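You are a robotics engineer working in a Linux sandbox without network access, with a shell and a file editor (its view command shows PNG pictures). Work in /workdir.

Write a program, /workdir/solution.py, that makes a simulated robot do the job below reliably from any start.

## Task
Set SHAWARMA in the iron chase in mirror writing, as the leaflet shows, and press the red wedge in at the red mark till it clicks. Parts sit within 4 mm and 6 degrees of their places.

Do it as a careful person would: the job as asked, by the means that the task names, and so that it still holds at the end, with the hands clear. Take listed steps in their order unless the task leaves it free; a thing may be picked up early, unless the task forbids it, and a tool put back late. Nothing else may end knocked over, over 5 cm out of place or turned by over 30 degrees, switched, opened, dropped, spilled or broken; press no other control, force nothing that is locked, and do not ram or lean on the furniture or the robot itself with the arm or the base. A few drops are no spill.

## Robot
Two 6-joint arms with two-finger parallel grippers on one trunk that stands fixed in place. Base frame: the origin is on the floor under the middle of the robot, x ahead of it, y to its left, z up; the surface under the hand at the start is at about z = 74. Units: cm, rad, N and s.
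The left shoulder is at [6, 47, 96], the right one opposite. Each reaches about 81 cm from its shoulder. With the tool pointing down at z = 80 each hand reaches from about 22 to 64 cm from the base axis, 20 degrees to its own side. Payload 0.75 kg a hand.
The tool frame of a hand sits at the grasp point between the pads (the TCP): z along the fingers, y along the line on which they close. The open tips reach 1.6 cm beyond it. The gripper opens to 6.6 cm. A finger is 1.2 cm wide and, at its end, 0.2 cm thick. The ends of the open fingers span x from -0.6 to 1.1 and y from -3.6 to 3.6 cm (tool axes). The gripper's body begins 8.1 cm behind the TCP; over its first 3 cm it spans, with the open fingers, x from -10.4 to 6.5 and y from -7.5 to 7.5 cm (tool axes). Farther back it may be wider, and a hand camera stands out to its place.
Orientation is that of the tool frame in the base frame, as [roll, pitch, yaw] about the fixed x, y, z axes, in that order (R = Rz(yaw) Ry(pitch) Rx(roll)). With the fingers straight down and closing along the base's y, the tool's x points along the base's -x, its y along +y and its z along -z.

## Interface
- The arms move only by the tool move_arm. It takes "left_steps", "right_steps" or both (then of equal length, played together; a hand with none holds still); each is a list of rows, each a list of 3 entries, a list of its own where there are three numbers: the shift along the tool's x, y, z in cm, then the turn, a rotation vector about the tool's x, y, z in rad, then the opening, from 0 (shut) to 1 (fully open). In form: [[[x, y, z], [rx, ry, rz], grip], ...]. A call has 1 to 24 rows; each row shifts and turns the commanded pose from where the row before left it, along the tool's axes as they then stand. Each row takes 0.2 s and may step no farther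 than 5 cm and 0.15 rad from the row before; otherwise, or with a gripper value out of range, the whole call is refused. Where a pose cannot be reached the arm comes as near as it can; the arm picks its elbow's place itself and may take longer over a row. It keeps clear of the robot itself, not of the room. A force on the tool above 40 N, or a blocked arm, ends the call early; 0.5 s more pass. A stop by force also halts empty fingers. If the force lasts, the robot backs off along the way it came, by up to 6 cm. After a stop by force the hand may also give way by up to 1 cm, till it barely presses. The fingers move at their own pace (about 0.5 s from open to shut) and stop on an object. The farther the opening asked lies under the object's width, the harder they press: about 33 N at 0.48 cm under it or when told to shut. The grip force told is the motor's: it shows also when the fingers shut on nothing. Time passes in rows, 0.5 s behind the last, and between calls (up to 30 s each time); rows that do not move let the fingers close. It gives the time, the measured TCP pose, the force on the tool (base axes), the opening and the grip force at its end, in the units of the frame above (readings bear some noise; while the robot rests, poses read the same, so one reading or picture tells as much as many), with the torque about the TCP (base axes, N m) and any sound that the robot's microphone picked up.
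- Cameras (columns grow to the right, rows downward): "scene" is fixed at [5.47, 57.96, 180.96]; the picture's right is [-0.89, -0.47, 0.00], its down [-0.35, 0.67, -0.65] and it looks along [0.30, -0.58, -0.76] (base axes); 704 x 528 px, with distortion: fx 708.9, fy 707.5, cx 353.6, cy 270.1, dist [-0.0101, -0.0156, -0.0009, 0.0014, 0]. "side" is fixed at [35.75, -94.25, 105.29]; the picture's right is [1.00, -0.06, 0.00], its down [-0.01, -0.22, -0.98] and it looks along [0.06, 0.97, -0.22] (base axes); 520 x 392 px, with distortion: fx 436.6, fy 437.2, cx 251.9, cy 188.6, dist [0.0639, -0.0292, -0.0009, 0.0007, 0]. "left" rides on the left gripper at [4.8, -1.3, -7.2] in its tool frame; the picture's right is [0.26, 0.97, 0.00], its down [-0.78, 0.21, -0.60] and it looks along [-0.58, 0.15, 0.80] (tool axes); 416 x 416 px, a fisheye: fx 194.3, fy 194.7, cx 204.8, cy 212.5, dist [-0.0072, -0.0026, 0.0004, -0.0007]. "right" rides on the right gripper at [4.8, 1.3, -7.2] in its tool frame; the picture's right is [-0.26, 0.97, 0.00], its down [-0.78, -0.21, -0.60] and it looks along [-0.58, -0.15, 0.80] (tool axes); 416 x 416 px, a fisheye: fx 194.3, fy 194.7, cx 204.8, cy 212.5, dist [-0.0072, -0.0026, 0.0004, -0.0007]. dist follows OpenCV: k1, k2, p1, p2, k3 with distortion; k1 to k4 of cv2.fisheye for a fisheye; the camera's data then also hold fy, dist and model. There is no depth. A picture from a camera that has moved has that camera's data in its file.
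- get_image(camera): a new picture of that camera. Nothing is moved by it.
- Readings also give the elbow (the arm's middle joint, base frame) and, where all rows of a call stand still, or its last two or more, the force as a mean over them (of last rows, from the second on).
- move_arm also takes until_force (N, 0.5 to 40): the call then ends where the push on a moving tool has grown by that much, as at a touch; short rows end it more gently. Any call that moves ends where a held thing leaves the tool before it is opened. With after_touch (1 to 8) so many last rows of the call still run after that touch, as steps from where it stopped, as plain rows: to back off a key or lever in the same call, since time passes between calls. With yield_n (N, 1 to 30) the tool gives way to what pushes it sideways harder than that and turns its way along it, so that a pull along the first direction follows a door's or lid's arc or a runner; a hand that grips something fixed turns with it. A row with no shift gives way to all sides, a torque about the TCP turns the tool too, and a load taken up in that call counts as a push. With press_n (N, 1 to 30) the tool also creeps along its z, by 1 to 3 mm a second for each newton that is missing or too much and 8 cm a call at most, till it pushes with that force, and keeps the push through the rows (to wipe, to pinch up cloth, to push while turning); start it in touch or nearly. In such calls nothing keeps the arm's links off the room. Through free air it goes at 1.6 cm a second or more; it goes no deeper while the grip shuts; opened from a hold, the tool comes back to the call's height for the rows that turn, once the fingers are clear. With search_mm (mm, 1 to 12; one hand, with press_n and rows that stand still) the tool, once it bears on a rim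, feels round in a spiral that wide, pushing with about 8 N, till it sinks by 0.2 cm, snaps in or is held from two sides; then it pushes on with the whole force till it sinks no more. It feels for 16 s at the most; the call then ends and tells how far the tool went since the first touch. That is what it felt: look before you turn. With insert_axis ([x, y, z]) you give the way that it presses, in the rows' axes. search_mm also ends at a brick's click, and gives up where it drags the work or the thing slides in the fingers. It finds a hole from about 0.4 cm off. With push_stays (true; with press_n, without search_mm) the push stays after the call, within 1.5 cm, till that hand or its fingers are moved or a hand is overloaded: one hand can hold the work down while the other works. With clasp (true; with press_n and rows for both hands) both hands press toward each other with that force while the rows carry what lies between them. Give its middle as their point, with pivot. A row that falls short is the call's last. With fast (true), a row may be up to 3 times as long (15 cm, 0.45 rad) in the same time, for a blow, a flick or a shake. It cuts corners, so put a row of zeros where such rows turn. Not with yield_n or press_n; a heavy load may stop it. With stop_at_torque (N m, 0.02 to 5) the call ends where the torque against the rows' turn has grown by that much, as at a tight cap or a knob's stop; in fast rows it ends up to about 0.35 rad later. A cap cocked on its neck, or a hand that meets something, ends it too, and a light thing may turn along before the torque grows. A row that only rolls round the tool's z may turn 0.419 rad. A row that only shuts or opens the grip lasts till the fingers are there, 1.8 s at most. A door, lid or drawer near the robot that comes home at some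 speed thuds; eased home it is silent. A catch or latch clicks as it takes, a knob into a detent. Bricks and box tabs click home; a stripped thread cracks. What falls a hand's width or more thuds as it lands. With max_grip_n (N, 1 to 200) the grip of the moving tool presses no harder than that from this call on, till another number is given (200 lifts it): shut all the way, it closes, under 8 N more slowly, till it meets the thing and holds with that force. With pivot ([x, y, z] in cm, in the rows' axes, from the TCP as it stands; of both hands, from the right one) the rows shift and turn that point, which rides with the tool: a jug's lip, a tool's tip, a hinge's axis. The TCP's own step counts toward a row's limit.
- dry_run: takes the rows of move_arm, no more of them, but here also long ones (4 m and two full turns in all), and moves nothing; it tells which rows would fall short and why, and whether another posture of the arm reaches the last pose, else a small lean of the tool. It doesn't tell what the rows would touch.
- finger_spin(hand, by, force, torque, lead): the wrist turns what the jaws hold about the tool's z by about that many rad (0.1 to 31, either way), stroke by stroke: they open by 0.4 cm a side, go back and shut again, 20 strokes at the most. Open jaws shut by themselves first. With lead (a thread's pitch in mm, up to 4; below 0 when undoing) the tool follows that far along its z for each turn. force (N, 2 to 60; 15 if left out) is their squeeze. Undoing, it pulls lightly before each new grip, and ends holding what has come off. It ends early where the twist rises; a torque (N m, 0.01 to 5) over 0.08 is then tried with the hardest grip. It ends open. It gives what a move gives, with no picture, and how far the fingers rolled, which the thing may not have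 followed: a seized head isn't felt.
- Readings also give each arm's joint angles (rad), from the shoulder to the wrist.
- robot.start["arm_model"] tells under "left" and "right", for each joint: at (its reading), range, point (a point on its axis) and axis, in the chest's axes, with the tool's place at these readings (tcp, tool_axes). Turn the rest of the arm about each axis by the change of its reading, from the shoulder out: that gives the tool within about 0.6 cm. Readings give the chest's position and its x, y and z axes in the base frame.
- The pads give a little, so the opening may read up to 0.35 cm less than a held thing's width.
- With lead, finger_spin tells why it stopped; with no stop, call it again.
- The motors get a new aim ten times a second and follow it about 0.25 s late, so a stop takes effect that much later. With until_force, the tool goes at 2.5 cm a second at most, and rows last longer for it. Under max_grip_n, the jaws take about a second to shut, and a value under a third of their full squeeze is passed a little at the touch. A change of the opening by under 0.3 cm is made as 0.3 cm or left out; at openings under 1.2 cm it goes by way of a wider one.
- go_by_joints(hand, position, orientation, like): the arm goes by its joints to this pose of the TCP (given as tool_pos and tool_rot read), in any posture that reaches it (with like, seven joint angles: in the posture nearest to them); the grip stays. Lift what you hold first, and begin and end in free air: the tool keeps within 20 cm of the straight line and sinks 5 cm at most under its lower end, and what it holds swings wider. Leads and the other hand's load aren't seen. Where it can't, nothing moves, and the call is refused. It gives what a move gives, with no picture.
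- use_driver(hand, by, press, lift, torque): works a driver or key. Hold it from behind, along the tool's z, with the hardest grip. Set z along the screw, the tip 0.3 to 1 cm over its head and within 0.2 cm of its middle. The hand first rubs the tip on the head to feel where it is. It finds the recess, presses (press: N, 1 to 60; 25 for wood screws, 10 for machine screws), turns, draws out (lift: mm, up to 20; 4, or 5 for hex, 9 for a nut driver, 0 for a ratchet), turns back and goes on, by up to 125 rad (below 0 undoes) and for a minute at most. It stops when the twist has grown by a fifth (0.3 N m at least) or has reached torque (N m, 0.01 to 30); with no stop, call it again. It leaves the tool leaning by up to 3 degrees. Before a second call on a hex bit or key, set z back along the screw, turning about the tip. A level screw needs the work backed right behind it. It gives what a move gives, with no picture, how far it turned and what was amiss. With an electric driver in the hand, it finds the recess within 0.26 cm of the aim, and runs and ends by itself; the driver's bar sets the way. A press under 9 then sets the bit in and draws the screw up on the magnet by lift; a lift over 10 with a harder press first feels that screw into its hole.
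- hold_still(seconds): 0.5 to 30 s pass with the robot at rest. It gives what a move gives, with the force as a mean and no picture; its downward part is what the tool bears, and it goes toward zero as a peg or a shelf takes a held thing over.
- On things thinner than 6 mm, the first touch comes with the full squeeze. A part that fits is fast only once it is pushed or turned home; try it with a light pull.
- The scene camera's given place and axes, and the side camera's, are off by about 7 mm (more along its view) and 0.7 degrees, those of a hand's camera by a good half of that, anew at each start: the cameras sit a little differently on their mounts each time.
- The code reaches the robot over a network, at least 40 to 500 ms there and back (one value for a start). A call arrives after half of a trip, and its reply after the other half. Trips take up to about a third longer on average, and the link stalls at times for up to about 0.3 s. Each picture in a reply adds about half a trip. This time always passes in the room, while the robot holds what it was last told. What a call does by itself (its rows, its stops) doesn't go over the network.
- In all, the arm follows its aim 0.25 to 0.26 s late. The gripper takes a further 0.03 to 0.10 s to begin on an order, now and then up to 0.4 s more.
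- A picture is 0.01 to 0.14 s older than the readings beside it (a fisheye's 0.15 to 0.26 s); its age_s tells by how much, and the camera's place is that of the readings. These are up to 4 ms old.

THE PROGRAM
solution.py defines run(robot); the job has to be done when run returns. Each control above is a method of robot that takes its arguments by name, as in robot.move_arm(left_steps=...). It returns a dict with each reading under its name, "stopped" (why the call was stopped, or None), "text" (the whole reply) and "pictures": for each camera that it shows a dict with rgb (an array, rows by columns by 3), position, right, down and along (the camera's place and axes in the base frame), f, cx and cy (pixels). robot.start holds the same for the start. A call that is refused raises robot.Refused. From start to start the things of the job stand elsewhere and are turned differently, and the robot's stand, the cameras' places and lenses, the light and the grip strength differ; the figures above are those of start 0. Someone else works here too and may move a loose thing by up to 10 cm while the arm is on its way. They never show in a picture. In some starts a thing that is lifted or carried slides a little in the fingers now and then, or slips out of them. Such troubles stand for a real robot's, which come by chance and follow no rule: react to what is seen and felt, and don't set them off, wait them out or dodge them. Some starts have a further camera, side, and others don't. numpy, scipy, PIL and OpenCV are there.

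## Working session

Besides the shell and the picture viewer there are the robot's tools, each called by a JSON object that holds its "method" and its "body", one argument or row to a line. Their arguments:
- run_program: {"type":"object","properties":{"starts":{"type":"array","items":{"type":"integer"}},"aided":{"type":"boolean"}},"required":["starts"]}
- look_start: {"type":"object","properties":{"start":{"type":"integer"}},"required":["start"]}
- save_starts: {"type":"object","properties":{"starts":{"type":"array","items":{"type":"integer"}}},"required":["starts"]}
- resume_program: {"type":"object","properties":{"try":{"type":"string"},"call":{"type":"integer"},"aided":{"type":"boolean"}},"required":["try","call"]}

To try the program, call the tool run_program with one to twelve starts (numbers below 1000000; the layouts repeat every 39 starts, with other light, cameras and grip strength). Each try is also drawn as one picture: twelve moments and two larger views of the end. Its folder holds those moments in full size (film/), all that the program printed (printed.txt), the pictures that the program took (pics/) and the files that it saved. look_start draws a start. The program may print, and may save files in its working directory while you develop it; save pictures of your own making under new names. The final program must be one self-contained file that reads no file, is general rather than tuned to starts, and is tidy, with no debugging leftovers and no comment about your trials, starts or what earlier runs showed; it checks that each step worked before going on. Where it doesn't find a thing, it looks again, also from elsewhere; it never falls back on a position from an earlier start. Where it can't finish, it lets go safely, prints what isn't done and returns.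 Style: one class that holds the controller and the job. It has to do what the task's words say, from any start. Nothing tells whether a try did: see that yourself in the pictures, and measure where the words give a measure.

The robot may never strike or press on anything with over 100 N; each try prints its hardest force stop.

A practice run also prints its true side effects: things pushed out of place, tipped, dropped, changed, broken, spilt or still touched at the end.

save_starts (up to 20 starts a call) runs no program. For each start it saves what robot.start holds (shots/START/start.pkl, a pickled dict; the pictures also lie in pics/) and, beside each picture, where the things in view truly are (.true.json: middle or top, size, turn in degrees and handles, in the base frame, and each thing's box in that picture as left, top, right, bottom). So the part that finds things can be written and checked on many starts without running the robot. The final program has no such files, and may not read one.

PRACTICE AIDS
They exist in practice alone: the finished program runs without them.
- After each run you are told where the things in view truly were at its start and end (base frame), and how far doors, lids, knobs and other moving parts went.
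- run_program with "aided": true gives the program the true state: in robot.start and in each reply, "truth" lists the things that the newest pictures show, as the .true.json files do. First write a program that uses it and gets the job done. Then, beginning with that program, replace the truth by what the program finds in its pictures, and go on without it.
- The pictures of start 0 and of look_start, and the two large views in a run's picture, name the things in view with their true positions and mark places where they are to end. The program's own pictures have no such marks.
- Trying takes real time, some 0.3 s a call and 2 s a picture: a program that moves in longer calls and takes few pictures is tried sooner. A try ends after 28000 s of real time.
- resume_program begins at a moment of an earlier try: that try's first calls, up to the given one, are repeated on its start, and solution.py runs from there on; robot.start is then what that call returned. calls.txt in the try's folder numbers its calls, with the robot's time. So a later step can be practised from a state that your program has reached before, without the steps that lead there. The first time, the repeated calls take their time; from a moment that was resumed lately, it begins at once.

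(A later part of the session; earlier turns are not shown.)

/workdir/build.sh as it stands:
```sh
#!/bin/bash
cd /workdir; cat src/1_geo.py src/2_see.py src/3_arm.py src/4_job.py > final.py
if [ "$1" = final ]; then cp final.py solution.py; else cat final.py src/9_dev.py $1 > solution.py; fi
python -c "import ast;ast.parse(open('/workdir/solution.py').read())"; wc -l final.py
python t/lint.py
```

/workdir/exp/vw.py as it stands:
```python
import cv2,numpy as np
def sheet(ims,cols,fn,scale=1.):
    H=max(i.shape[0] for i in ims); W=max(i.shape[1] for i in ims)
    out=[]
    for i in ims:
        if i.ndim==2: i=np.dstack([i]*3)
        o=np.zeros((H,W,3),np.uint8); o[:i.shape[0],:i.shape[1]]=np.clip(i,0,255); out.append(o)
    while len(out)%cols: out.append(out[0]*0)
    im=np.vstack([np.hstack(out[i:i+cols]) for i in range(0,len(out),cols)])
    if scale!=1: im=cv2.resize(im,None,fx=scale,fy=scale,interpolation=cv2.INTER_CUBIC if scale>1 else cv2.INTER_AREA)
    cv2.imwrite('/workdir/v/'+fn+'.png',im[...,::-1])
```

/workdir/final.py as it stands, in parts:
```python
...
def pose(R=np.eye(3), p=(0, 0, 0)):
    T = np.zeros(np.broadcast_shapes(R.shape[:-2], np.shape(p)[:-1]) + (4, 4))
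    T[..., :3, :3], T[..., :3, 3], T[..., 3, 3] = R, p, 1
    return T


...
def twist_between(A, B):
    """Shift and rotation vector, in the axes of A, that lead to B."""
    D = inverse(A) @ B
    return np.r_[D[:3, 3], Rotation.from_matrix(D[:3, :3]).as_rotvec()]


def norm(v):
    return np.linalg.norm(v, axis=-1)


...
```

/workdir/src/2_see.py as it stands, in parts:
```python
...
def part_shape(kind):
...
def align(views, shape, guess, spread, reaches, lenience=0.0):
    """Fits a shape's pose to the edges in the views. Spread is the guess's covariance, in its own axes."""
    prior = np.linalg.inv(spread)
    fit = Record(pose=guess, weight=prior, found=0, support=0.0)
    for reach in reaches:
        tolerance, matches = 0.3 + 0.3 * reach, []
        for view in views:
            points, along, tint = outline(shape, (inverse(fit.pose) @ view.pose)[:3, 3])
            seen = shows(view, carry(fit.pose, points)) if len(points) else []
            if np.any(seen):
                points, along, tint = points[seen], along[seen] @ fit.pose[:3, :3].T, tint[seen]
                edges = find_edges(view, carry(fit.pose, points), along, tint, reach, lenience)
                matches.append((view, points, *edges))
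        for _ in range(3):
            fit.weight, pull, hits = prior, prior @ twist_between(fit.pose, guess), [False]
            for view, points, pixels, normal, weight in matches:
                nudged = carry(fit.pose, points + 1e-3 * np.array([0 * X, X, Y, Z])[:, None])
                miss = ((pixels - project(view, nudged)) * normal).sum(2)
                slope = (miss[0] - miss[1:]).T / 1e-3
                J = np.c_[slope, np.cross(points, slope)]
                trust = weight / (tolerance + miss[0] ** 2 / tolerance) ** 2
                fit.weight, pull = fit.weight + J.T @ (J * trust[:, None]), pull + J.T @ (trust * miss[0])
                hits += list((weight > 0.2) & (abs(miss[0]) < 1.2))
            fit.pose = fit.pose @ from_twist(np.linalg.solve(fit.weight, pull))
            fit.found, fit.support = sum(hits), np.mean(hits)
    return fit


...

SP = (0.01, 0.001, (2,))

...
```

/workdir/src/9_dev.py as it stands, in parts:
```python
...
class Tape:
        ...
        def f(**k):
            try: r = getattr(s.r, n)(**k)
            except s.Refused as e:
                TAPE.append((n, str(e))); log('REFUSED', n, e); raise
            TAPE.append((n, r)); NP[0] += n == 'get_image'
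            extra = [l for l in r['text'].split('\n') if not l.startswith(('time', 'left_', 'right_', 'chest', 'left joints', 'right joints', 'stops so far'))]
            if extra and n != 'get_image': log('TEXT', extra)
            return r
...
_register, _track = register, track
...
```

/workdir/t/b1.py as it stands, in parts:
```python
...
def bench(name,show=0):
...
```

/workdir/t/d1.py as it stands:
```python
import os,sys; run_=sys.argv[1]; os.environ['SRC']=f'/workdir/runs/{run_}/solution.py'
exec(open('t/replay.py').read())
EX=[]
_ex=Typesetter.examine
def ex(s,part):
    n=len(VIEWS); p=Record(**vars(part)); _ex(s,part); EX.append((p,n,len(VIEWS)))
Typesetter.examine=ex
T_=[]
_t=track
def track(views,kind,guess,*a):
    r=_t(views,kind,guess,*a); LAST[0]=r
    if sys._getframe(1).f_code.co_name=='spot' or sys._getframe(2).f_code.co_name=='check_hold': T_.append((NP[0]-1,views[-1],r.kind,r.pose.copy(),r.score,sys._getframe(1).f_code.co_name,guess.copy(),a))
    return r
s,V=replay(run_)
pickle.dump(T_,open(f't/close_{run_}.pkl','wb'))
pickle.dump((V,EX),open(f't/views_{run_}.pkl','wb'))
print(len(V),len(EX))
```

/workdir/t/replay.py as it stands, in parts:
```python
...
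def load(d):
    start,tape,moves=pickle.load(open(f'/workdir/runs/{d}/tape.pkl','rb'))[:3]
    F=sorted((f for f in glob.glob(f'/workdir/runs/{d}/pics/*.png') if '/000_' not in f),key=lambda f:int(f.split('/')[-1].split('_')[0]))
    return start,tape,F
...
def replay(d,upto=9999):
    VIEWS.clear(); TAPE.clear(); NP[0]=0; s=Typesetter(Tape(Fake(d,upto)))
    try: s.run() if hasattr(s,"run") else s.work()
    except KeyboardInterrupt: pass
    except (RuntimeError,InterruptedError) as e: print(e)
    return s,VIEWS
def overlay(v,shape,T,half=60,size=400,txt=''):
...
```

```bash
cd /workdir && sed -i 's/except (RuntimeError,InterruptedError) as e: print(e)/except (RuntimeError,InterruptedError,NameError) as e: print(e)/' t/replay.py && (for r in 016_start10 016_start14 016_start2; do python t/d1.py $r | tail -1; done & for r in 016_start31 016_start36 016_start6; do python t/d1.py $r | tail -1; done; wait)
cat > t/b4.py <<'E'
__name__='x'; exec(open('t/b1.py').read())
print(len(D))
for SP in ((0.01,0.001,(2,)),(0.1,0.02,(2,)),(0.1,0.02,(3,2))):
    pos,neg=bench(SP)
# tilt of spot fits
bad=[]
for (run,i,v,k,T,sc,who,g,a) in D:
    r=_track([v],k,g,*a)
    if who=='spot':
        tl=np.degrees(np.arccos(min(1,abs(r.pose[2,:3]).max()))); gl=np.degrees(np.arccos(min(1,abs(g[2,:3]).max())))
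        if (not r.flat and gl<1) or not r.likely: print(run,i,k,'tilt %.0f'%tl,'old %.0f'%np.degrees(np.arccos(min(1,abs(T[2,:3]).max()))),'sup %.2f sc %.2f'%(r.support,r.score),r.likely,r.pose[:3,3])
    else:
        tw=twist_between(g,r.pose)
        if norm(tw[3:])>.09 or not r.likely: print('   hold',run,i,k,tw,'sup %.2f sc %.2f'%(r.support,r.score),r.likely)
E
python t/b4.py
```

```text
67 3
93 5
75 2
61 1
59 3
85 5
989
(0.01, 0.001, (2,)) moved vs old [0.   0.02 0.17]
   read 791 pos [0.   0.   0.02 0.05 0.39 0.4  0.41 0.41 0.42 0.44 0.66 0.66 0.66 0.66] 0.94 neg 560 [0.54 0.53 0.52 0.51 0.5  0.49 0.49 0.49] 0.14
   unread 108 pos [0.41 0.44 0.44 0.47 0.56 0.56 0.58 0.58 0.61 0.63 0.63 0.64 0.64 0.65] 0.82 neg 181 [0.61 0.58 0.48 0.44 0.44 0.43 0.43 0.43] 0.18
   wedge 90 pos [0.57 0.62 0.65 0.72 0.72 0.73 0.73 0.73 0.74 0.77 0.77 0.77 0.78 0.79] 0.89 neg 76 [0.6  0.55 0.35 0.33 0.32 0.31 0.31 0.28] 0.1
(0.1, 0.02, (2,)) moved vs old [0.   0.02 0.17]
   read 791 pos [0.   0.   0.02 0.05 0.39 0.39 0.41 0.41 0.42 0.44 0.66 0.66 0.66 0.66] 0.94 neg 560 [0.55 0.53 0.53 0.51 0.51 0.5  0.5  0.49] 0.14
   unread 108 pos [0.41 0.47 0.52 0.56 0.56 0.56 0.58 0.58 0.62 0.63 0.64 0.67 0.67 0.67] 0.82 neg 181 [0.61 0.59 0.58 0.55 0.48 0.45 0.44 0.44] 0.19
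   wedge 90 pos [0.59 0.6  0.68 0.71 0.73 0.73 0.74 0.74 0.76 0.77 0.77 0.78 0.79 0.79] 0.91 neg 76 [0.6  0.55 0.35 0.35 0.34 0.33 0.28 0.28] 0.11
(0.1, 0.02, (3, 2)) moved vs old [0.   0.02 0.17]
   read 791 pos [0.   0.   0.02 0.06 0.39 0.39 0.41 0.41 0.42 0.44 0.63 0.64 0.64 0.65] 0.95 neg 560 [0.54 0.53 0.52 0.51 0.5  0.5  0.49 0.49] 0.14
   unread 108 pos [0.47 0.57 0.57 0.58 0.58 0.59 0.64 0.64 0.65 0.66 0.67 0.68 0.69 0.69] 0.85 neg 181 [0.61 0.6  0.57 0.54 0.5  0.45 0.44 0.44] 0.19
   wedge 90 pos [0.59 0.59 0.71 0.73 0.74 0.74 0.74 0.76 0.77 0.77 0.78 0.79 0.81 0.81] 0.91 neg 76 [0.6  0.53 0.37 0.36 0.35 0.33 0.31 0.31] 0.11
   hold 010_start5 11 S [ 0.06 -0.02  0.15 -0.01 -0.12 -0.01] sup 1.00 sc 0.95 True
   hold 010_start5 21 H [-0.03  0.    0.03 -0.    0.11  0.  ] sup 0.96 sc 0.98 True
012_start0 15 S tilt 4 old 4 sup 0.87 sc 0.98 True [-15.99  14.07   1.16]
012_start0 34 W tilt 2 old 2 sup 0.98 sc 0.94 True [-12.02 -15.79   1.19]
012_start0 45 R tilt 12 old 12 sup 0.92 sc 0.90 True [-0.28  2.91  3.21]
012_start3 13 S tilt 5 old 5 sup 0.98 sc 0.96 True [  0.04 -10.29   2.5 ]
012_start3 26 A tilt 3 old 3 sup 0.98 sc 0.96 True [10.55 -4.06  1.28]
   hold 012_start3 40 M [-0.34 -0.   -0.15  0.   -0.13  0.  ] sup 0.76 sc 0.85 True
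   hold 012_start3 41 M [-0.46  0.01 -0.23 -0.   -0.1   0.  ] sup 0.79 sc 0.89 True
015_start0 15 S tilt 3 old 3 sup 0.93 sc 0.98 True [-16.02  14.02   1.08]
015_start0 30 W tilt 1 old 1 sup 0.99 sc 0.93 True [-14.03 -15.9    1.2 ]
015_start0 39 A tilt 1 old 1 sup 0.98 sc 0.92 True [-16.14   8.01   1.2 ]
015_start0 98 wedge tilt 1 old 1 sup 0.95 sc 1.07 True [  1.79 -26.63   1.19]
   hold 015_start0 100 wedge [-0.38  0.   -0.1  -0.    0.14  0.  ] sup 0.88 sc 0.98 True
   hold 015_start0 100 wedge [-0.39  0.   -0.11 -0.    0.17  0.  ] sup 0.86 sc 0.96 True
015_start26 26 middling block tilt 0 old 0 sup 0.58 sc 0.64 True [ 17.13 -11.25   0.69]
015_start26 27 middling block tilt 0 old 0 sup 0.58 sc 0.64 True [ 17.15 -11.3    0.61]
   hold 015_start26 28 middling block [-0.    0.03  0.32  0.22  0.   -0.  ] sup 0.59 sc 0.66 True
015_start26 29 middling block tilt 10 old 10 sup 0.75 sc 0.84 True [-10.14 -13.82   1.63]
015_start26 33 A tilt 5 old 5 sup 0.85 sc 0.95 True [-10.21 -14.02   1.24]
015_start26 42 A tilt 5 old 5 sup 0.86 sc 0.96 True [-10.2  -14.03   1.24]
015_start26 43 A tilt 6 old 6 sup 0.85 sc 0.96 True [-10.21 -14.07   1.23]
   hold 015_start26 44 A [ 0.06 -0.    0.02  0.    0.11  0.  ] sup 0.74 sc 0.83 True
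   hold 015_start26 44 A [ 0.02 -0.    0.04  0.    0.11  0.  ] sup 0.72 sc 0.81 True
   hold 015_start26 45 A [ 0.08  0.    0.    0.    0.11 -0.  ] sup 0.86 sc 0.96 True
   hold 015_start26 45 A [ 0.3   0.   -0.02  0.    0.11 -0.  ] sup 0.83 sc 0.93 True
015_start26 69 M tilt 47 old 47 sup 0.44 sc 0.63 False [ 14.34 -29.83   0.47]
015_start26 72 M tilt 47 old 47 sup 0.41 sc 0.58 False [ 14.1  -29.91  -0.33]
015_start26 75 M tilt 47 old 47 sup 0.39 sc 0.58 False [ 14.18 -29.84  -0.13]
015_start26 78 M tilt 47 old 47 sup 0.42 sc 0.56 False [ 14.11 -29.86  -0.36]
015_start26 84 M tilt 47 old 47 sup 0.41 sc 0.56 False [ 14.07 -29.9   -0.41]
015_start26 87 M tilt 48 old 48 sup 0.39 sc 0.59 False [ 14.23 -29.87   0.11]
   hold 015_start26 92 M [ 0.01 -0.01 -0.31  0.   -0.13  0.  ] sup 0.86 sc 0.95 True
   hold 015_start26 92 M [ 0.01 -0.01 -0.32  0.   -0.13  0.  ] sup 0.86 sc 0.95 True
015_start26 93 M tilt 2 old 2 sup 0.99 sc 0.97 True [-12.35 -10.12   1.17]
015_start26 114 wedge tilt 3 old 3 sup 0.94 sc 1.06 True [-11.96  -9.86   1.13]
015_start26 116 wedge tilt 2 old 2 sup 0.79 sc 0.88 True [ 0.05 10.29  2.64]
015_start26 122 wedge tilt 3 old 3 sup 0.93 sc 1.04 True [-0.02 10.65  2.44]
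015_start26 124 wedge tilt 2 old 2 sup 0.88 sc 0.98 True [ 0.08 10.43  2.42]
   hold 015_start27 31 A [-0.25 -0.   -0.58  0.    0.09  0.  ] sup 0.73 sc 0.97 True
015_start27 37 W tilt 2 old 2 sup 0.99 sc 0.97 True [-7.75 16.43  1.2 ]
015_start27 41 A tilt 7 old 7 sup 0.99 sc 0.96 True [-14.84  13.44   1.06]
015_start34 18 H tilt 0 old 0 sup 0.00 sc 0.22 False [ -3.89 -21.39   1.08]
015_start34 38 A tilt 4 old 4 sup 0.98 sc 0.98 True [11.43  7.43  1.13]
015_start34 41 R tilt 9 old 9 sup 1.00 sc 0.94 True [-7.6  -3.57  1.19]
   hold 015_start34 58 wedge [ 0.4  -0.   -0.22  0.    0.12  0.  ] sup 0.77 sc 0.87 True
015_start34 63 wedge tilt 2 old 2 sup 0.84 sc 0.94 True [-15.94   7.91   0.98]
   hold 015_start37 22 S [ 1.01 -0.    0.   -0.   -0.11  0.  ] sup 0.47 sc 0.53 False
015_start37 32 A tilt 2 old 2 sup 0.98 sc 0.97 True [ 7.1  -5.83  1.26]
015_start37 33 A tilt 2 old 2 sup 1.00 sc 0.97 True [ 7.07 -5.86  1.26]
   hold 015_start37 143 A [-0.06 -0.   -0.05 -0.   -0.06  0.  ] sup 0.72 sc 0.51 False
015_start37 144 A tilt 3 old 3 sup 0.97 sc 0.91 True [0.05 0.4  2.4 ]
   hold 015_start37 162 wedge [ 0.32  0.   -0.08 -0.    0.12  0.  ] sup 0.74 sc 0.83 True
   hold 015_start37 162 wedge [ 0.31  0.   -0.08 -0.    0.13  0.  ] sup 0.74 sc 0.83 True
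015_start37 163 wedge tilt 8 old 8 sup 0.89 sc 1.00 True [-13.91  -7.85   0.41]
015_start9 10 S tilt 2 old 2 sup 0.99 sc 0.97 True [10.98  2.9   1.42]
015_start9 14 H tilt 13 old 13 sup 0.06 sc 0.02 False [-18.47   8.25   0.88]
015_start9 35 A tilt 9 old 9 sup 0.99 sc 0.96 True [-9.99  5.74  1.03]
015_start9 42 R tilt 5 old 5 sup 0.99 sc 0.97 True [-0.05  2.72  2.51]
015_start9 56 wedge tilt 5 old 5 sup 0.77 sc 0.87 True [  5.86 -22.7    0.37]
016_start10 13 S tilt 1 old 2 sup 1.00 sc 0.97 True [  0.02 -10.27   2.55]
016_start10 14 H tilt 0 old 0 sup 0.00 sc -0.40 False [-12.27  18.44   1.08]
016_start10 15 H tilt 3 old 2 sup 0.99 sc 0.97 True [-7.   18.96  1.1 ]
016_start10 16 H tilt 3 old 2 sup 0.99 sc 0.98 True [-7.01 18.95  1.14]
   hold 016_start10 17 H [-0.11  0.   -0.03 -0.    0.1   0.  ] sup 0.90 sc 0.98 True
   hold 016_start10 18 H [ 0.33 -0.   -0.11  0.   -0.29 -0.  ] sup 0.85 sc 0.98 True
016_start10 41 A tilt 3 old 3 sup 0.99 sc 0.97 True [-7.98 -9.    1.21]
016_start10 47 R tilt 2 old 2 sup 0.86 sc 0.96 True [ -5.6  -21.95   1.12]
   hold 016_start10 49 R [-0.61 -0.   -0.25 -0.   -0.09 -0.  ] sup 0.65 sc 0.73 True
016_start14 19 S tilt 5 old 5 sup 1.00 sc 0.97 True [  0.06 -10.34   2.43]
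016_start14 35 W tilt 3 old 0 sup 0.94 sc 0.90 True [ 0.02 -2.67  2.36]
016_start14 39 A tilt 5 old 5 sup 0.99 sc 0.97 True [-0.05  0.22  2.41]
016_start14 44 A tilt 5 old 5 sup 0.98 sc 0.98 True [0.   0.25 2.42]
016_start14 54 M tilt 7 old 7 sup 0.99 sc 0.98 True [-0.11  5.41  2.42]
016_start14 63 A tilt 10 old 0 sup 0.95 sc 0.97 True [-16.02   7.69   0.84]
016_start14 64 A tilt 11 old 0 sup 0.99 sc 0.97 True [-16.09   7.74   1.02]
016_start2 10 S tilt 4 old 4 sup 0.81 sc 0.96 True [10.05  7.13  1.18]
   hold 016_start2 12 S [-0.19  0.    0.09 -0.   -0.12 -0.  ] sup 0.69 sc 0.77 True
   hold 016_start2 25 A [-0.08 -0.   -0.3   0.   -0.19 -0.  ] sup 0.86 sc 0.97 True
016_start31 13 S tilt 6 old 6 sup 1.00 sc 0.95 True [-2.71 16.94  1.19]
   hold 016_start31 15 S [-0.14 -0.   -0.1  -0.    0.11  0.  ] sup 0.95 sc 0.94 True
   hold 016_start31 15 S [-0.14 -0.   -0.1  -0.    0.11  0.  ] sup 0.95 sc 0.94 True
016_start31 58 A tilt 2 old 2 sup 1.00 sc 0.97 True [-18.7    5.6    1.19]
016_start31 71 R tilt 5 old 5 sup 0.99 sc 0.95 True [-0.06  2.65  2.55]
016_start31 81 A tilt 2 old 2 sup 0.99 sc 0.96 True [  8.7  -23.9    1.29]
016_start31 84 A tilt 2 old 3 sup 0.99 sc 0.95 True [0.02 8.35 2.49]
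   hold 016_start31 90 wedge [ 0.25 -0.   -0.17 -0.   -0.14 -0.  ] sup 0.90 sc 1.01 True
   hold 016_start31 90 wedge [ 0.24  0.   -0.17 -0.   -0.16 -0.  ] sup 0.92 sc 1.03 True
016_start36 35 W tilt 9 old 9 sup 0.98 sc 0.96 True [-13.93   7.88   1.04]
016_start36 51 A tilt 11 old 0 sup 0.95 sc 0.96 True [10.84 21.62  0.99]
016_start6 10 S tilt 0 old 0 sup 0.02 sc -0.06 False [11.12 18.05  1.07]
   hold 016_start6 24 H [ 0.12 -0.   -0.13  0.   -0.1  -0.  ] sup 0.96 sc 0.96 True
   hold 016_start6 24 H [ 0.15 -0.   -0.13  0.   -0.13 -0.  ] sup 0.92 sc 0.97 True
016_start6 25 H tilt 6 old 5 sup 0.99 sc 0.97 True [-0.02 -8.06  2.4 ]
   hold 016_start6 43 W [ 0.   -0.    0.24 -0.   -0.12 -0.  ] sup 0.70 sc 0.79 True
016_start6 53 A tilt 3 old 2 sup 0.99 sc 0.94 True [-15.87   8.03   1.25]
016_start6 54 A tilt 3 old 3 sup 0.99 sc 0.96 True [-15.87   8.03   1.19]
016_start6 56 A tilt 2 old 2 sup 0.98 sc 0.95 True [0.08 0.35 2.47]
016_start6 77 wedge tilt 3 old 3 sup 0.96 sc 1.08 True [-15.97   8.04   0.99]
```

```bash
cd /workdir && cat > t/b5.py <<'E'
__name__='x'; exec(open('t/b1.py').read())
SP=(0.1,0.02,(3,2))
ims=[]
_al=align
REC=[]
def align(*a,**k):
    r=_al(*a,**k); REC.append(r); return r
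for (run,i,v,k,T,sc,who,g,a) in D:
    if who=='spot' and (run,i) in [('016_start14',19),('016_start14',39),('016_start14',54),('016_start14',63),('016_start31',13),('016_start31',71),('016_start36',35),('016_start36',51),('016_start6',25),('015_start9',35),('015_start34',41),('015_start27',41)]:
        REC.clear(); r=_track([v],k,g,*a)
        fr,fl=REC[0],REC[1]
        print(run,i,k,'free',fr.found,fr.pose[:3,3],'flat',fl.found,fl.pose[:3,3],'eye',v.pose[:3,3]-fr.pose[:3,3], 'up',fr.pose[:3,2])
        ims+=[overlay(v,part_shape(k),f.pose,half=50,size=300,txt=f'{run[4:]} {i} {f.found}') for f in (fr,fl)]
sheet(ims,6,'s')
E
python t/b5.py
```

```text
015_start27 41 A free 196 [-14.84  13.44   1.06] flat 150 [-14.74  13.52   1.09] eye [ 1.19  3.27 14.45] up [0.11 0.06 0.99]
015_start34 41 R free 192 [-7.6  -3.57  1.19] flat 155 [-7.61 -3.43  1.12] eye [ 1.75  3.26 14.52] up [-0.01  0.16  0.99]
015_start9 35 A free 184 [-9.99  5.74  1.03] flat 149 [-9.99  5.93  1.11] eye [ 0.83  3.68 14.39] up [-0.    0.16  0.99]
016_start14 19 S free 177 [  0.06 -10.34   2.43] flat 149 [  0.07 -10.28   2.33] eye [ 1.53  2.32 14.19] up [0.02 0.09 1.  ]
016_start14 39 A free 152 [-0.05  0.22  2.41] flat 124 [-0.04  0.3   2.3 ] eye [ 1.46  2.68 14.18] up [0.02 0.09 1.  ]
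016_start14 54 M free 192 [-0.11  5.41  2.42] flat 156 [0.   5.39 2.35] eye [ 1.56  1.23 14.77] up [ 0.13 -0.02  0.99]
016_start14 63 A free 188 [-16.02   7.69   0.84] flat 148 [-16.04   7.93   1.07] eye [ 1.43  4.09 15.01] up [-0.02  0.18  0.98]
016_start31 13 S free 161 [-2.71 16.94  1.19] flat 121 [-2.61 16.96  1.14] eye [ 2.57 -0.4  12.55] up [0.1  0.02 0.99]
016_start31 71 R free 143 [-0.06  2.65  2.55] flat 116 [-0.04  2.71  2.34] eye [ 1.17  2.59 14.48] up [0.02 0.09 1.  ]
016_start36 35 W free 224 [-13.93   7.88   1.04] flat 181 [-13.88   8.07   1.13] eye [ 1.17  4.17 15.47] up [0.05 0.15 0.99]
016_start36 51 A free 178 [10.84 21.62  0.99] flat 150 [10.85 21.85  1.12] eye [-0.14  4.3  14.99] up [-0.01  0.19  0.98]
016_start6 25 H free 153 [-0.02 -8.06  2.4 ] flat 117 [ 0.01 -8.15  2.33] eye [ 1.38 -0.02 14.59] up [ 0.03 -0.09  1.  ]
```

View /workdir/v/s.png

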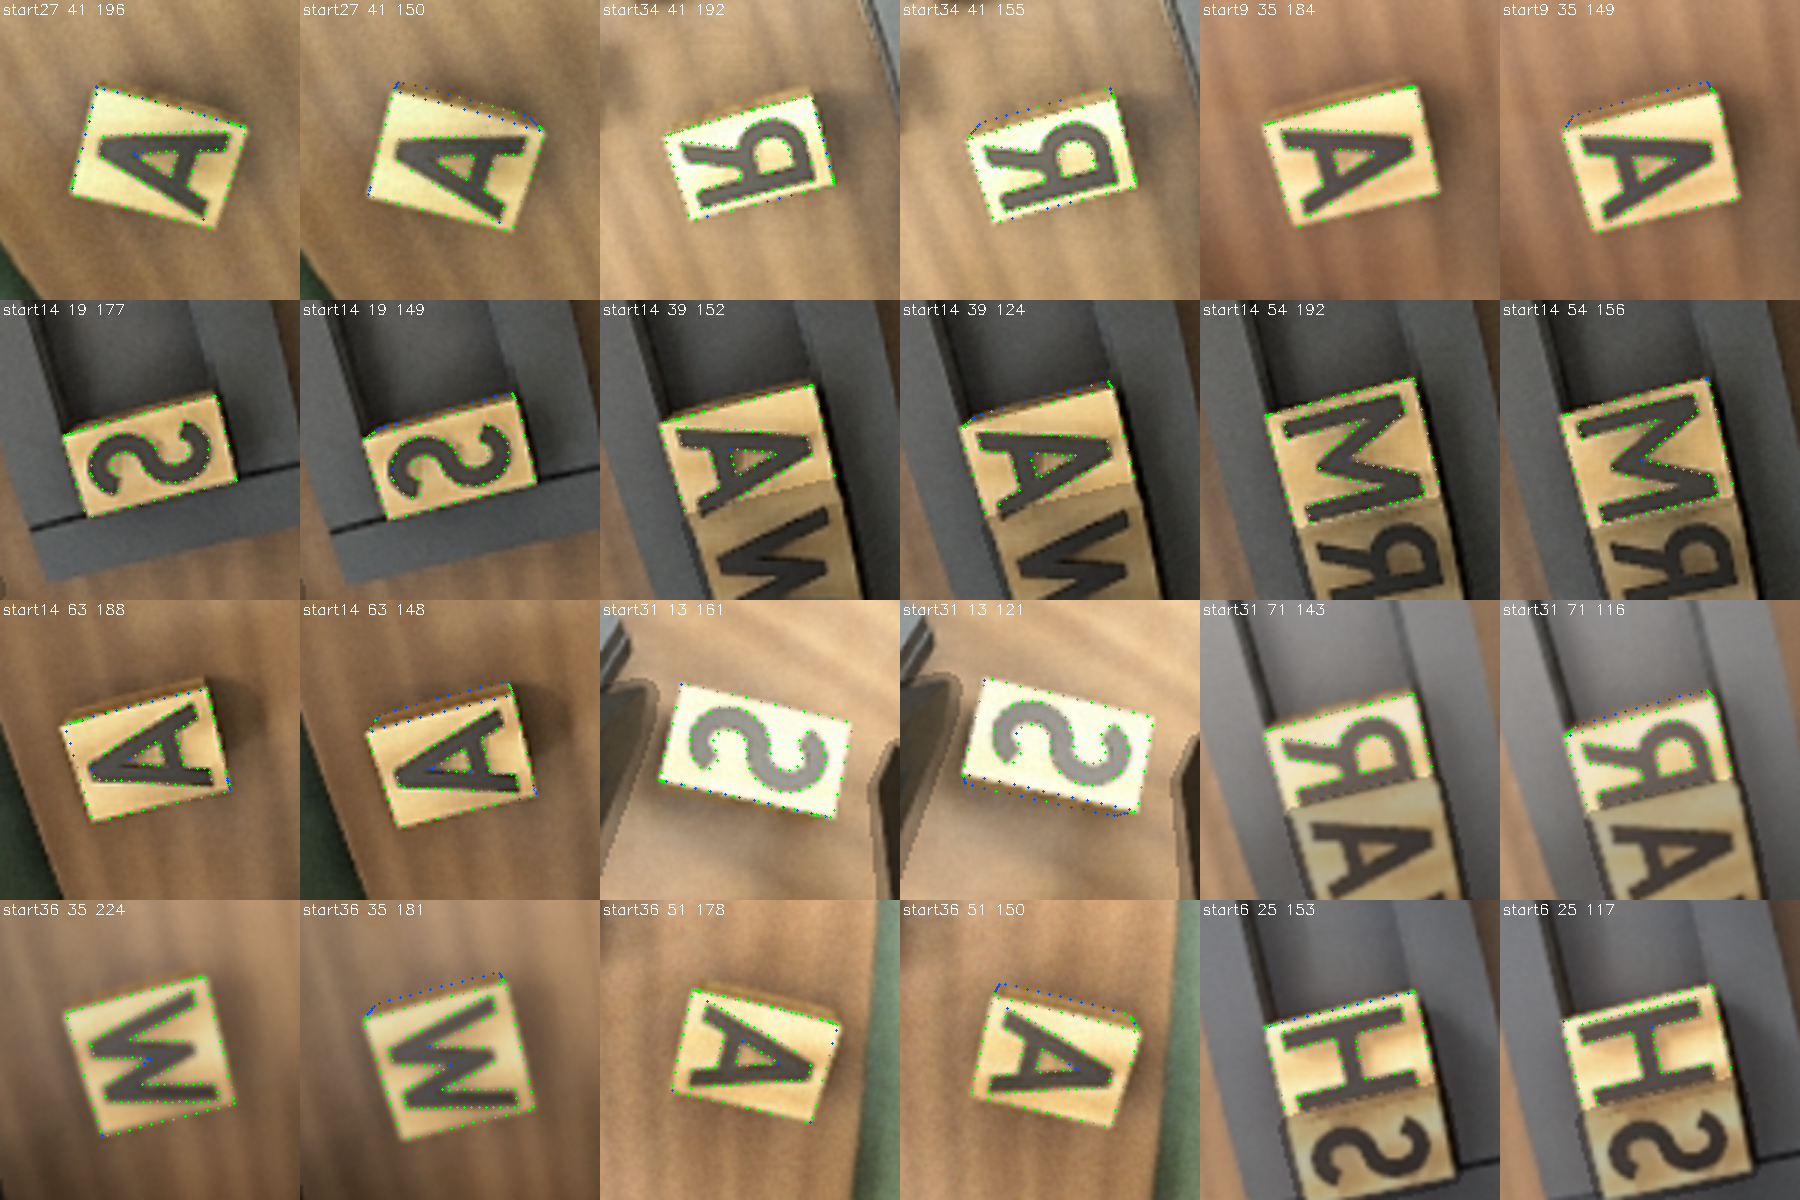

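```bash
cd /workdir && python - <<'E'
p='src/2_see.py'; s=open(p).read()
s=s.replace('''            fit.weight, pull, hits = prior, prior @ twist_between(fit.pose, guess), [False]
''','''            fit.weight, pull, hits, fit.found = prior, prior @ twist_between(fit.pose, guess), [False], 0
''')
s=s.replace('''                hits += list((weight > 0.2) & (abs(miss[0]) < 1.2))
''','''                hit = (weight > 0.2) & (abs(miss[0]) < 1.2)
                hits += list(hit)
                fit.found += len(set(pixels[hit] // CELL @ [1, 1000]))
''')
s=s.replace("            fit.found, fit.support = sum(hits), np.mean(hits)\n","            fit.support = np.mean(hits)\n")
s=s.replace("SP = (0.01, 0.001, (2,))","SP = (0.1, 0.02, (3, 2))\nCELL=4")
open(p,'w').write(s)
E
./build.sh
cat > t/b4.py <<'E'
__name__='x'; exec(open('t/b1.py').read())
_al=align
REC=[]
def align(*a,**k):
    r=_al(*a,**k); REC.append(r); return r
for CELL in (3,4,6):
  print('CELL',CELL); R=[]
  for (run,i,v,k,T,sc,who,g,a) in D:
    if who!='spot': continue
    REC.clear(); r=_track([v],k,g,*a)
    if len(REC)==3: R.append(REC[1].found/max(1,REC[0].found))
    tl=np.degrees(np.arccos(min(1,abs(r.pose[2,:3]).max()))); gl=np.degrees(np.arccos(min(1,abs(g[2,:3]).max())))
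    if (not r.flat and gl<1) and r.likely: print(run,i,k,'tilt %.0f'%tl,'sup %.2f sc %.2f'%(r.support,r.score),r.pose[:3,3],[x.found for x in REC],REC[1].pose[2,3].round(2))
  print(np.percentile(R,[1,5,25,50]))
E
python t/b4.py
```

```text
1366 final.py
unused ['least_squares', 'force']
long [864, 1079, 1239]
CELL 3
012_start0 15 S tilt 4 sup 0.87 sc 0.98 [-15.99  14.07   1.16] [94, 78, 97] 1.14
012_start0 45 R tilt 12 sup 0.92 sc 0.90 [-0.28  2.91  3.21] [81, 79] 3.25
015_start26 26 middling block tilt 0 sup 0.58 sc 0.64 [ 17.13 -11.25   0.69] [26, 26] 0.7
015_start26 27 middling block tilt 0 sup 0.58 sc 0.64 [ 17.15 -11.3    0.61] [26, 19, 26] -0.14
015_start26 29 middling block tilt 10 sup 0.75 sc 0.84 [-10.14 -13.82   1.63] [31, 19, 31] 1.09
015_start26 114 wedge tilt 3 sup 0.94 sc 1.06 [-11.96  -9.86   1.13] [45, 31, 46] 1.09
015_start26 116 wedge tilt 2 sup 0.79 sc 0.88 [ 0.05 10.29  2.64] [26, 19, 25] 2.29
015_start26 122 wedge tilt 3 sup 0.93 sc 1.04 [-0.02 10.65  2.44] [31, 25, 33] 2.29
015_start34 63 wedge tilt 2 sup 0.84 sc 0.94 [-15.94   7.91   0.98] [46, 30, 46] 0.85
015_start37 163 wedge tilt 8 sup 0.89 sc 1.00 [-13.91  -7.85   0.41] [54, 40, 53] 0.8
015_start9 56 wedge tilt 5 sup 0.77 sc 0.87 [  5.86 -22.7    0.37] [26, 22, 28] 1.07
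[0.73 0.92 0.97 1.  ]
CELL 4
012_start0 15 S tilt 4 sup 0.87 sc 0.98 [-15.99  14.07   1.16] [81, 68, 83] 1.14
012_start0 45 R tilt 12 sup 0.92 sc 0.90 [-0.28  2.91  3.21] [70, 70] 3.25
015_start26 26 middling block tilt 0 sup 0.58 sc 0.64 [ 17.13 -11.25   0.69] [25, 25] 0.7
015_start26 27 middling block tilt 0 sup 0.58 sc 0.64 [ 17.15 -11.3    0.61] [27, 20, 27] -0.14
015_start26 29 middling block tilt 10 sup 0.75 sc 0.84 [-10.14 -13.82   1.63] [25, 18, 25] 1.09
015_start26 114 wedge tilt 3 sup 0.94 sc 1.06 [-11.96  -9.86   1.13] [40, 29, 42] 1.09
015_start26 116 wedge tilt 2 sup 0.79 sc 0.88 [ 0.05 10.29  2.64] [26, 19, 25] 2.29
015_start26 122 wedge tilt 3 sup 0.93 sc 1.04 [-0.02 10.65  2.44] [29, 23, 30] 2.29
015_start34 63 wedge tilt 2 sup 0.84 sc 0.94 [-15.94   7.91   0.98] [44, 30, 45] 0.85
015_start37 163 wedge tilt 8 sup 0.89 sc 1.00 [-13.91  -7.85   0.41] [47, 34, 46] 0.8
015_start9 56 wedge tilt 5 sup 0.77 sc 0.87 [  5.86 -22.7    0.37] [24, 20, 26] 1.07
016_start10 47 R tilt 2 sup 0.86 sc 0.96 [ -5.6  -21.95   1.12] [96, 80, 99] 1.12
016_start2 10 S tilt 4 sup 0.81 sc 0.96 [10.05  7.13  1.18] [73, 61, 75] 1.16
[0.72 0.92 0.98 1.  ]
CELL 6
012_start0 15 S tilt 4 sup 0.87 sc 0.98 [-15.99  14.07   1.16] [58, 46, 59] 1.14
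012_start0 45 R tilt 12 sup 0.92 sc 0.90 [-0.28  2.91  3.21] [51, 49] 3.25
015_start26 21 middling block tilt 3 sup 0.98 sc 1.10 [ 16.91 -11.32   0.22] [42, 35, 43] 0.19
015_start26 26 middling block tilt 0 sup 0.58 sc 0.64 [ 17.13 -11.25   0.69] [17, 17] 0.7
015_start26 27 middling block tilt 0 sup 0.58 sc 0.64 [ 17.15 -11.3    0.61] [22, 16, 22] -0.14
015_start26 29 middling block tilt 10 sup 0.75 sc 0.84 [-10.14 -13.82   1.63] [20, 12, 20] 1.09
015_start26 114 wedge tilt 3 sup 0.94 sc 1.06 [-11.96  -9.86   1.13] [32, 22, 32] 1.09
015_start26 116 wedge tilt 2 sup 0.79 sc 0.88 [ 0.05 10.29  2.64] [17, 12, 17] 2.29
015_start26 122 wedge tilt 3 sup 0.93 sc 1.04 [-0.02 10.65  2.44] [22, 15, 22] 2.29
015_start34 63 wedge tilt 2 sup 0.84 sc 0.94 [-15.94   7.91   0.98] [37, 28, 39] 0.85
015_start37 163 wedge tilt 8 sup 0.89 sc 1.00 [-13.91  -7.85   0.41] [34, 26, 34] 0.8
016_start10 47 R tilt 2 sup 0.86 sc 0.96 [ -5.6  -21.95   1.12] [65, 54, 66] 1.12
[0.71 0.91 0.98 1.  ]
```

```bash
cd /workdir && python - <<'E'
import pickle,glob,numpy as np
np.set_printoptions(precision=2,suppress=True,linewidth=200)
A=[]
for i in range(40):
    s=pickle.load(open(f'shots/{i}/start.pkl','rb')); A.append([*s['left_tool_pos'],*s['right_tool_pos'],s['left_opening'],s['right_opening'],*s['chest position']])
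A=np.array(A); print(A.min(0),A.max(0)); print(A[np.argsort(A[:,1]-A[:,4])[:4]])
E
grep -h "out of reach\|REFUSED" runs/01[0-6]*/log.txt | cut -c1-400 | head -20
```

```text
[ 26.11   0.22  96.47  27.56 -61.54  96.24   6.59   6.59  -0.03  -0.01  95.97] [ 43.81  31.23 108.78  49.95  -6.29 108.78   6.61   6.61   0.02   0.02  96.02]
[[ 26.15  12.55 108.78  34.42  -8.03  96.67   6.6    6.6   -0.01  -0.01  96.  ]
 [ 32.94  12.92 102.03  27.65  -8.81 106.66   6.61   6.61  -0.01  -0.    95.98]
 [ 34.66   7.09  96.62  32.24 -14.65 101.12   6.61   6.61  -0.    -0.01  96.  ]
 [ 26.69  11.44 107.57  33.53 -11.4   99.77   6.6    6.6   -0.01   0.01  96.  ]]
[154|39] TEXT ["left hand out of reach, approached as far as the arm can: row 2 (row 2: the arm would meet the robot's body; short by 0.6 cm and 0.0 rad)"]
[156|40] TEXT ["left hand out of reach, approached as far as the arm can: row 5 (row 5: the arm would meet the robot's body; short by 0.6 cm and 0.0 rad)"]
[157|40] TEXT ["left hand out of reach, approached as far as the arm can: row 1 (row 1: the arm would meet the robot's body; short by 1.3 cm and 0.035 rad)"]
[158|40] TEXT ["left hand out of reach, approached as far as the arm can: row 1 (row 1: the arm would meet the robot's body; short by 1.4 cm and 0.052 rad)"]
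[160|40] TEXT ["left hand out of reach, approached as far as the arm can: row 1 (row 1: the arm would meet the robot's body; short by 1.1 cm and 0.0 rad)"]
[170|43] TEXT ["left hand out of reach, approached as far as the arm can: row 1 (row 1: the arm would meet the robot's body; short by 0.4 cm and 0.0 rad)"]
[173|44] TEXT ["left hand out of reach, approached as far as the arm can: row 1 (row 1: the arm would meet the robot's body; short by 0.4 cm and 0.017 rad)"]
[174|44] TEXT ["left hand out of reach, approached as far as the arm can: row 1 (row 1: the arm would meet the robot's body; short by 1.4 cm and 0.052 rad)"]
[184|46] TEXT ["left hand out of reach, approached as far as the arm can: row 11 (row 11: the arm would meet the robot's body; short by 0.9 cm and 0.017 rad)"]
[186|47] TEXT ["left hand out of reach, approached as far as the arm can: row 1 (row 1: the arm would meet the robot's body; short by 1.3 cm and 0.035 rad)"]
[201|51] TEXT ["left hand out of reach, approached as far as the arm can: row 4 (row 4: the arm would meet the robot's body; short by 0.4 cm and 0.07 rad)"]
[203|52] TEXT ["left hand out of reach, approached as far as the arm can: row 1 (row 1: the arm would meet the robot's body; short by 0.5 cm and 0.122 rad)"]
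```

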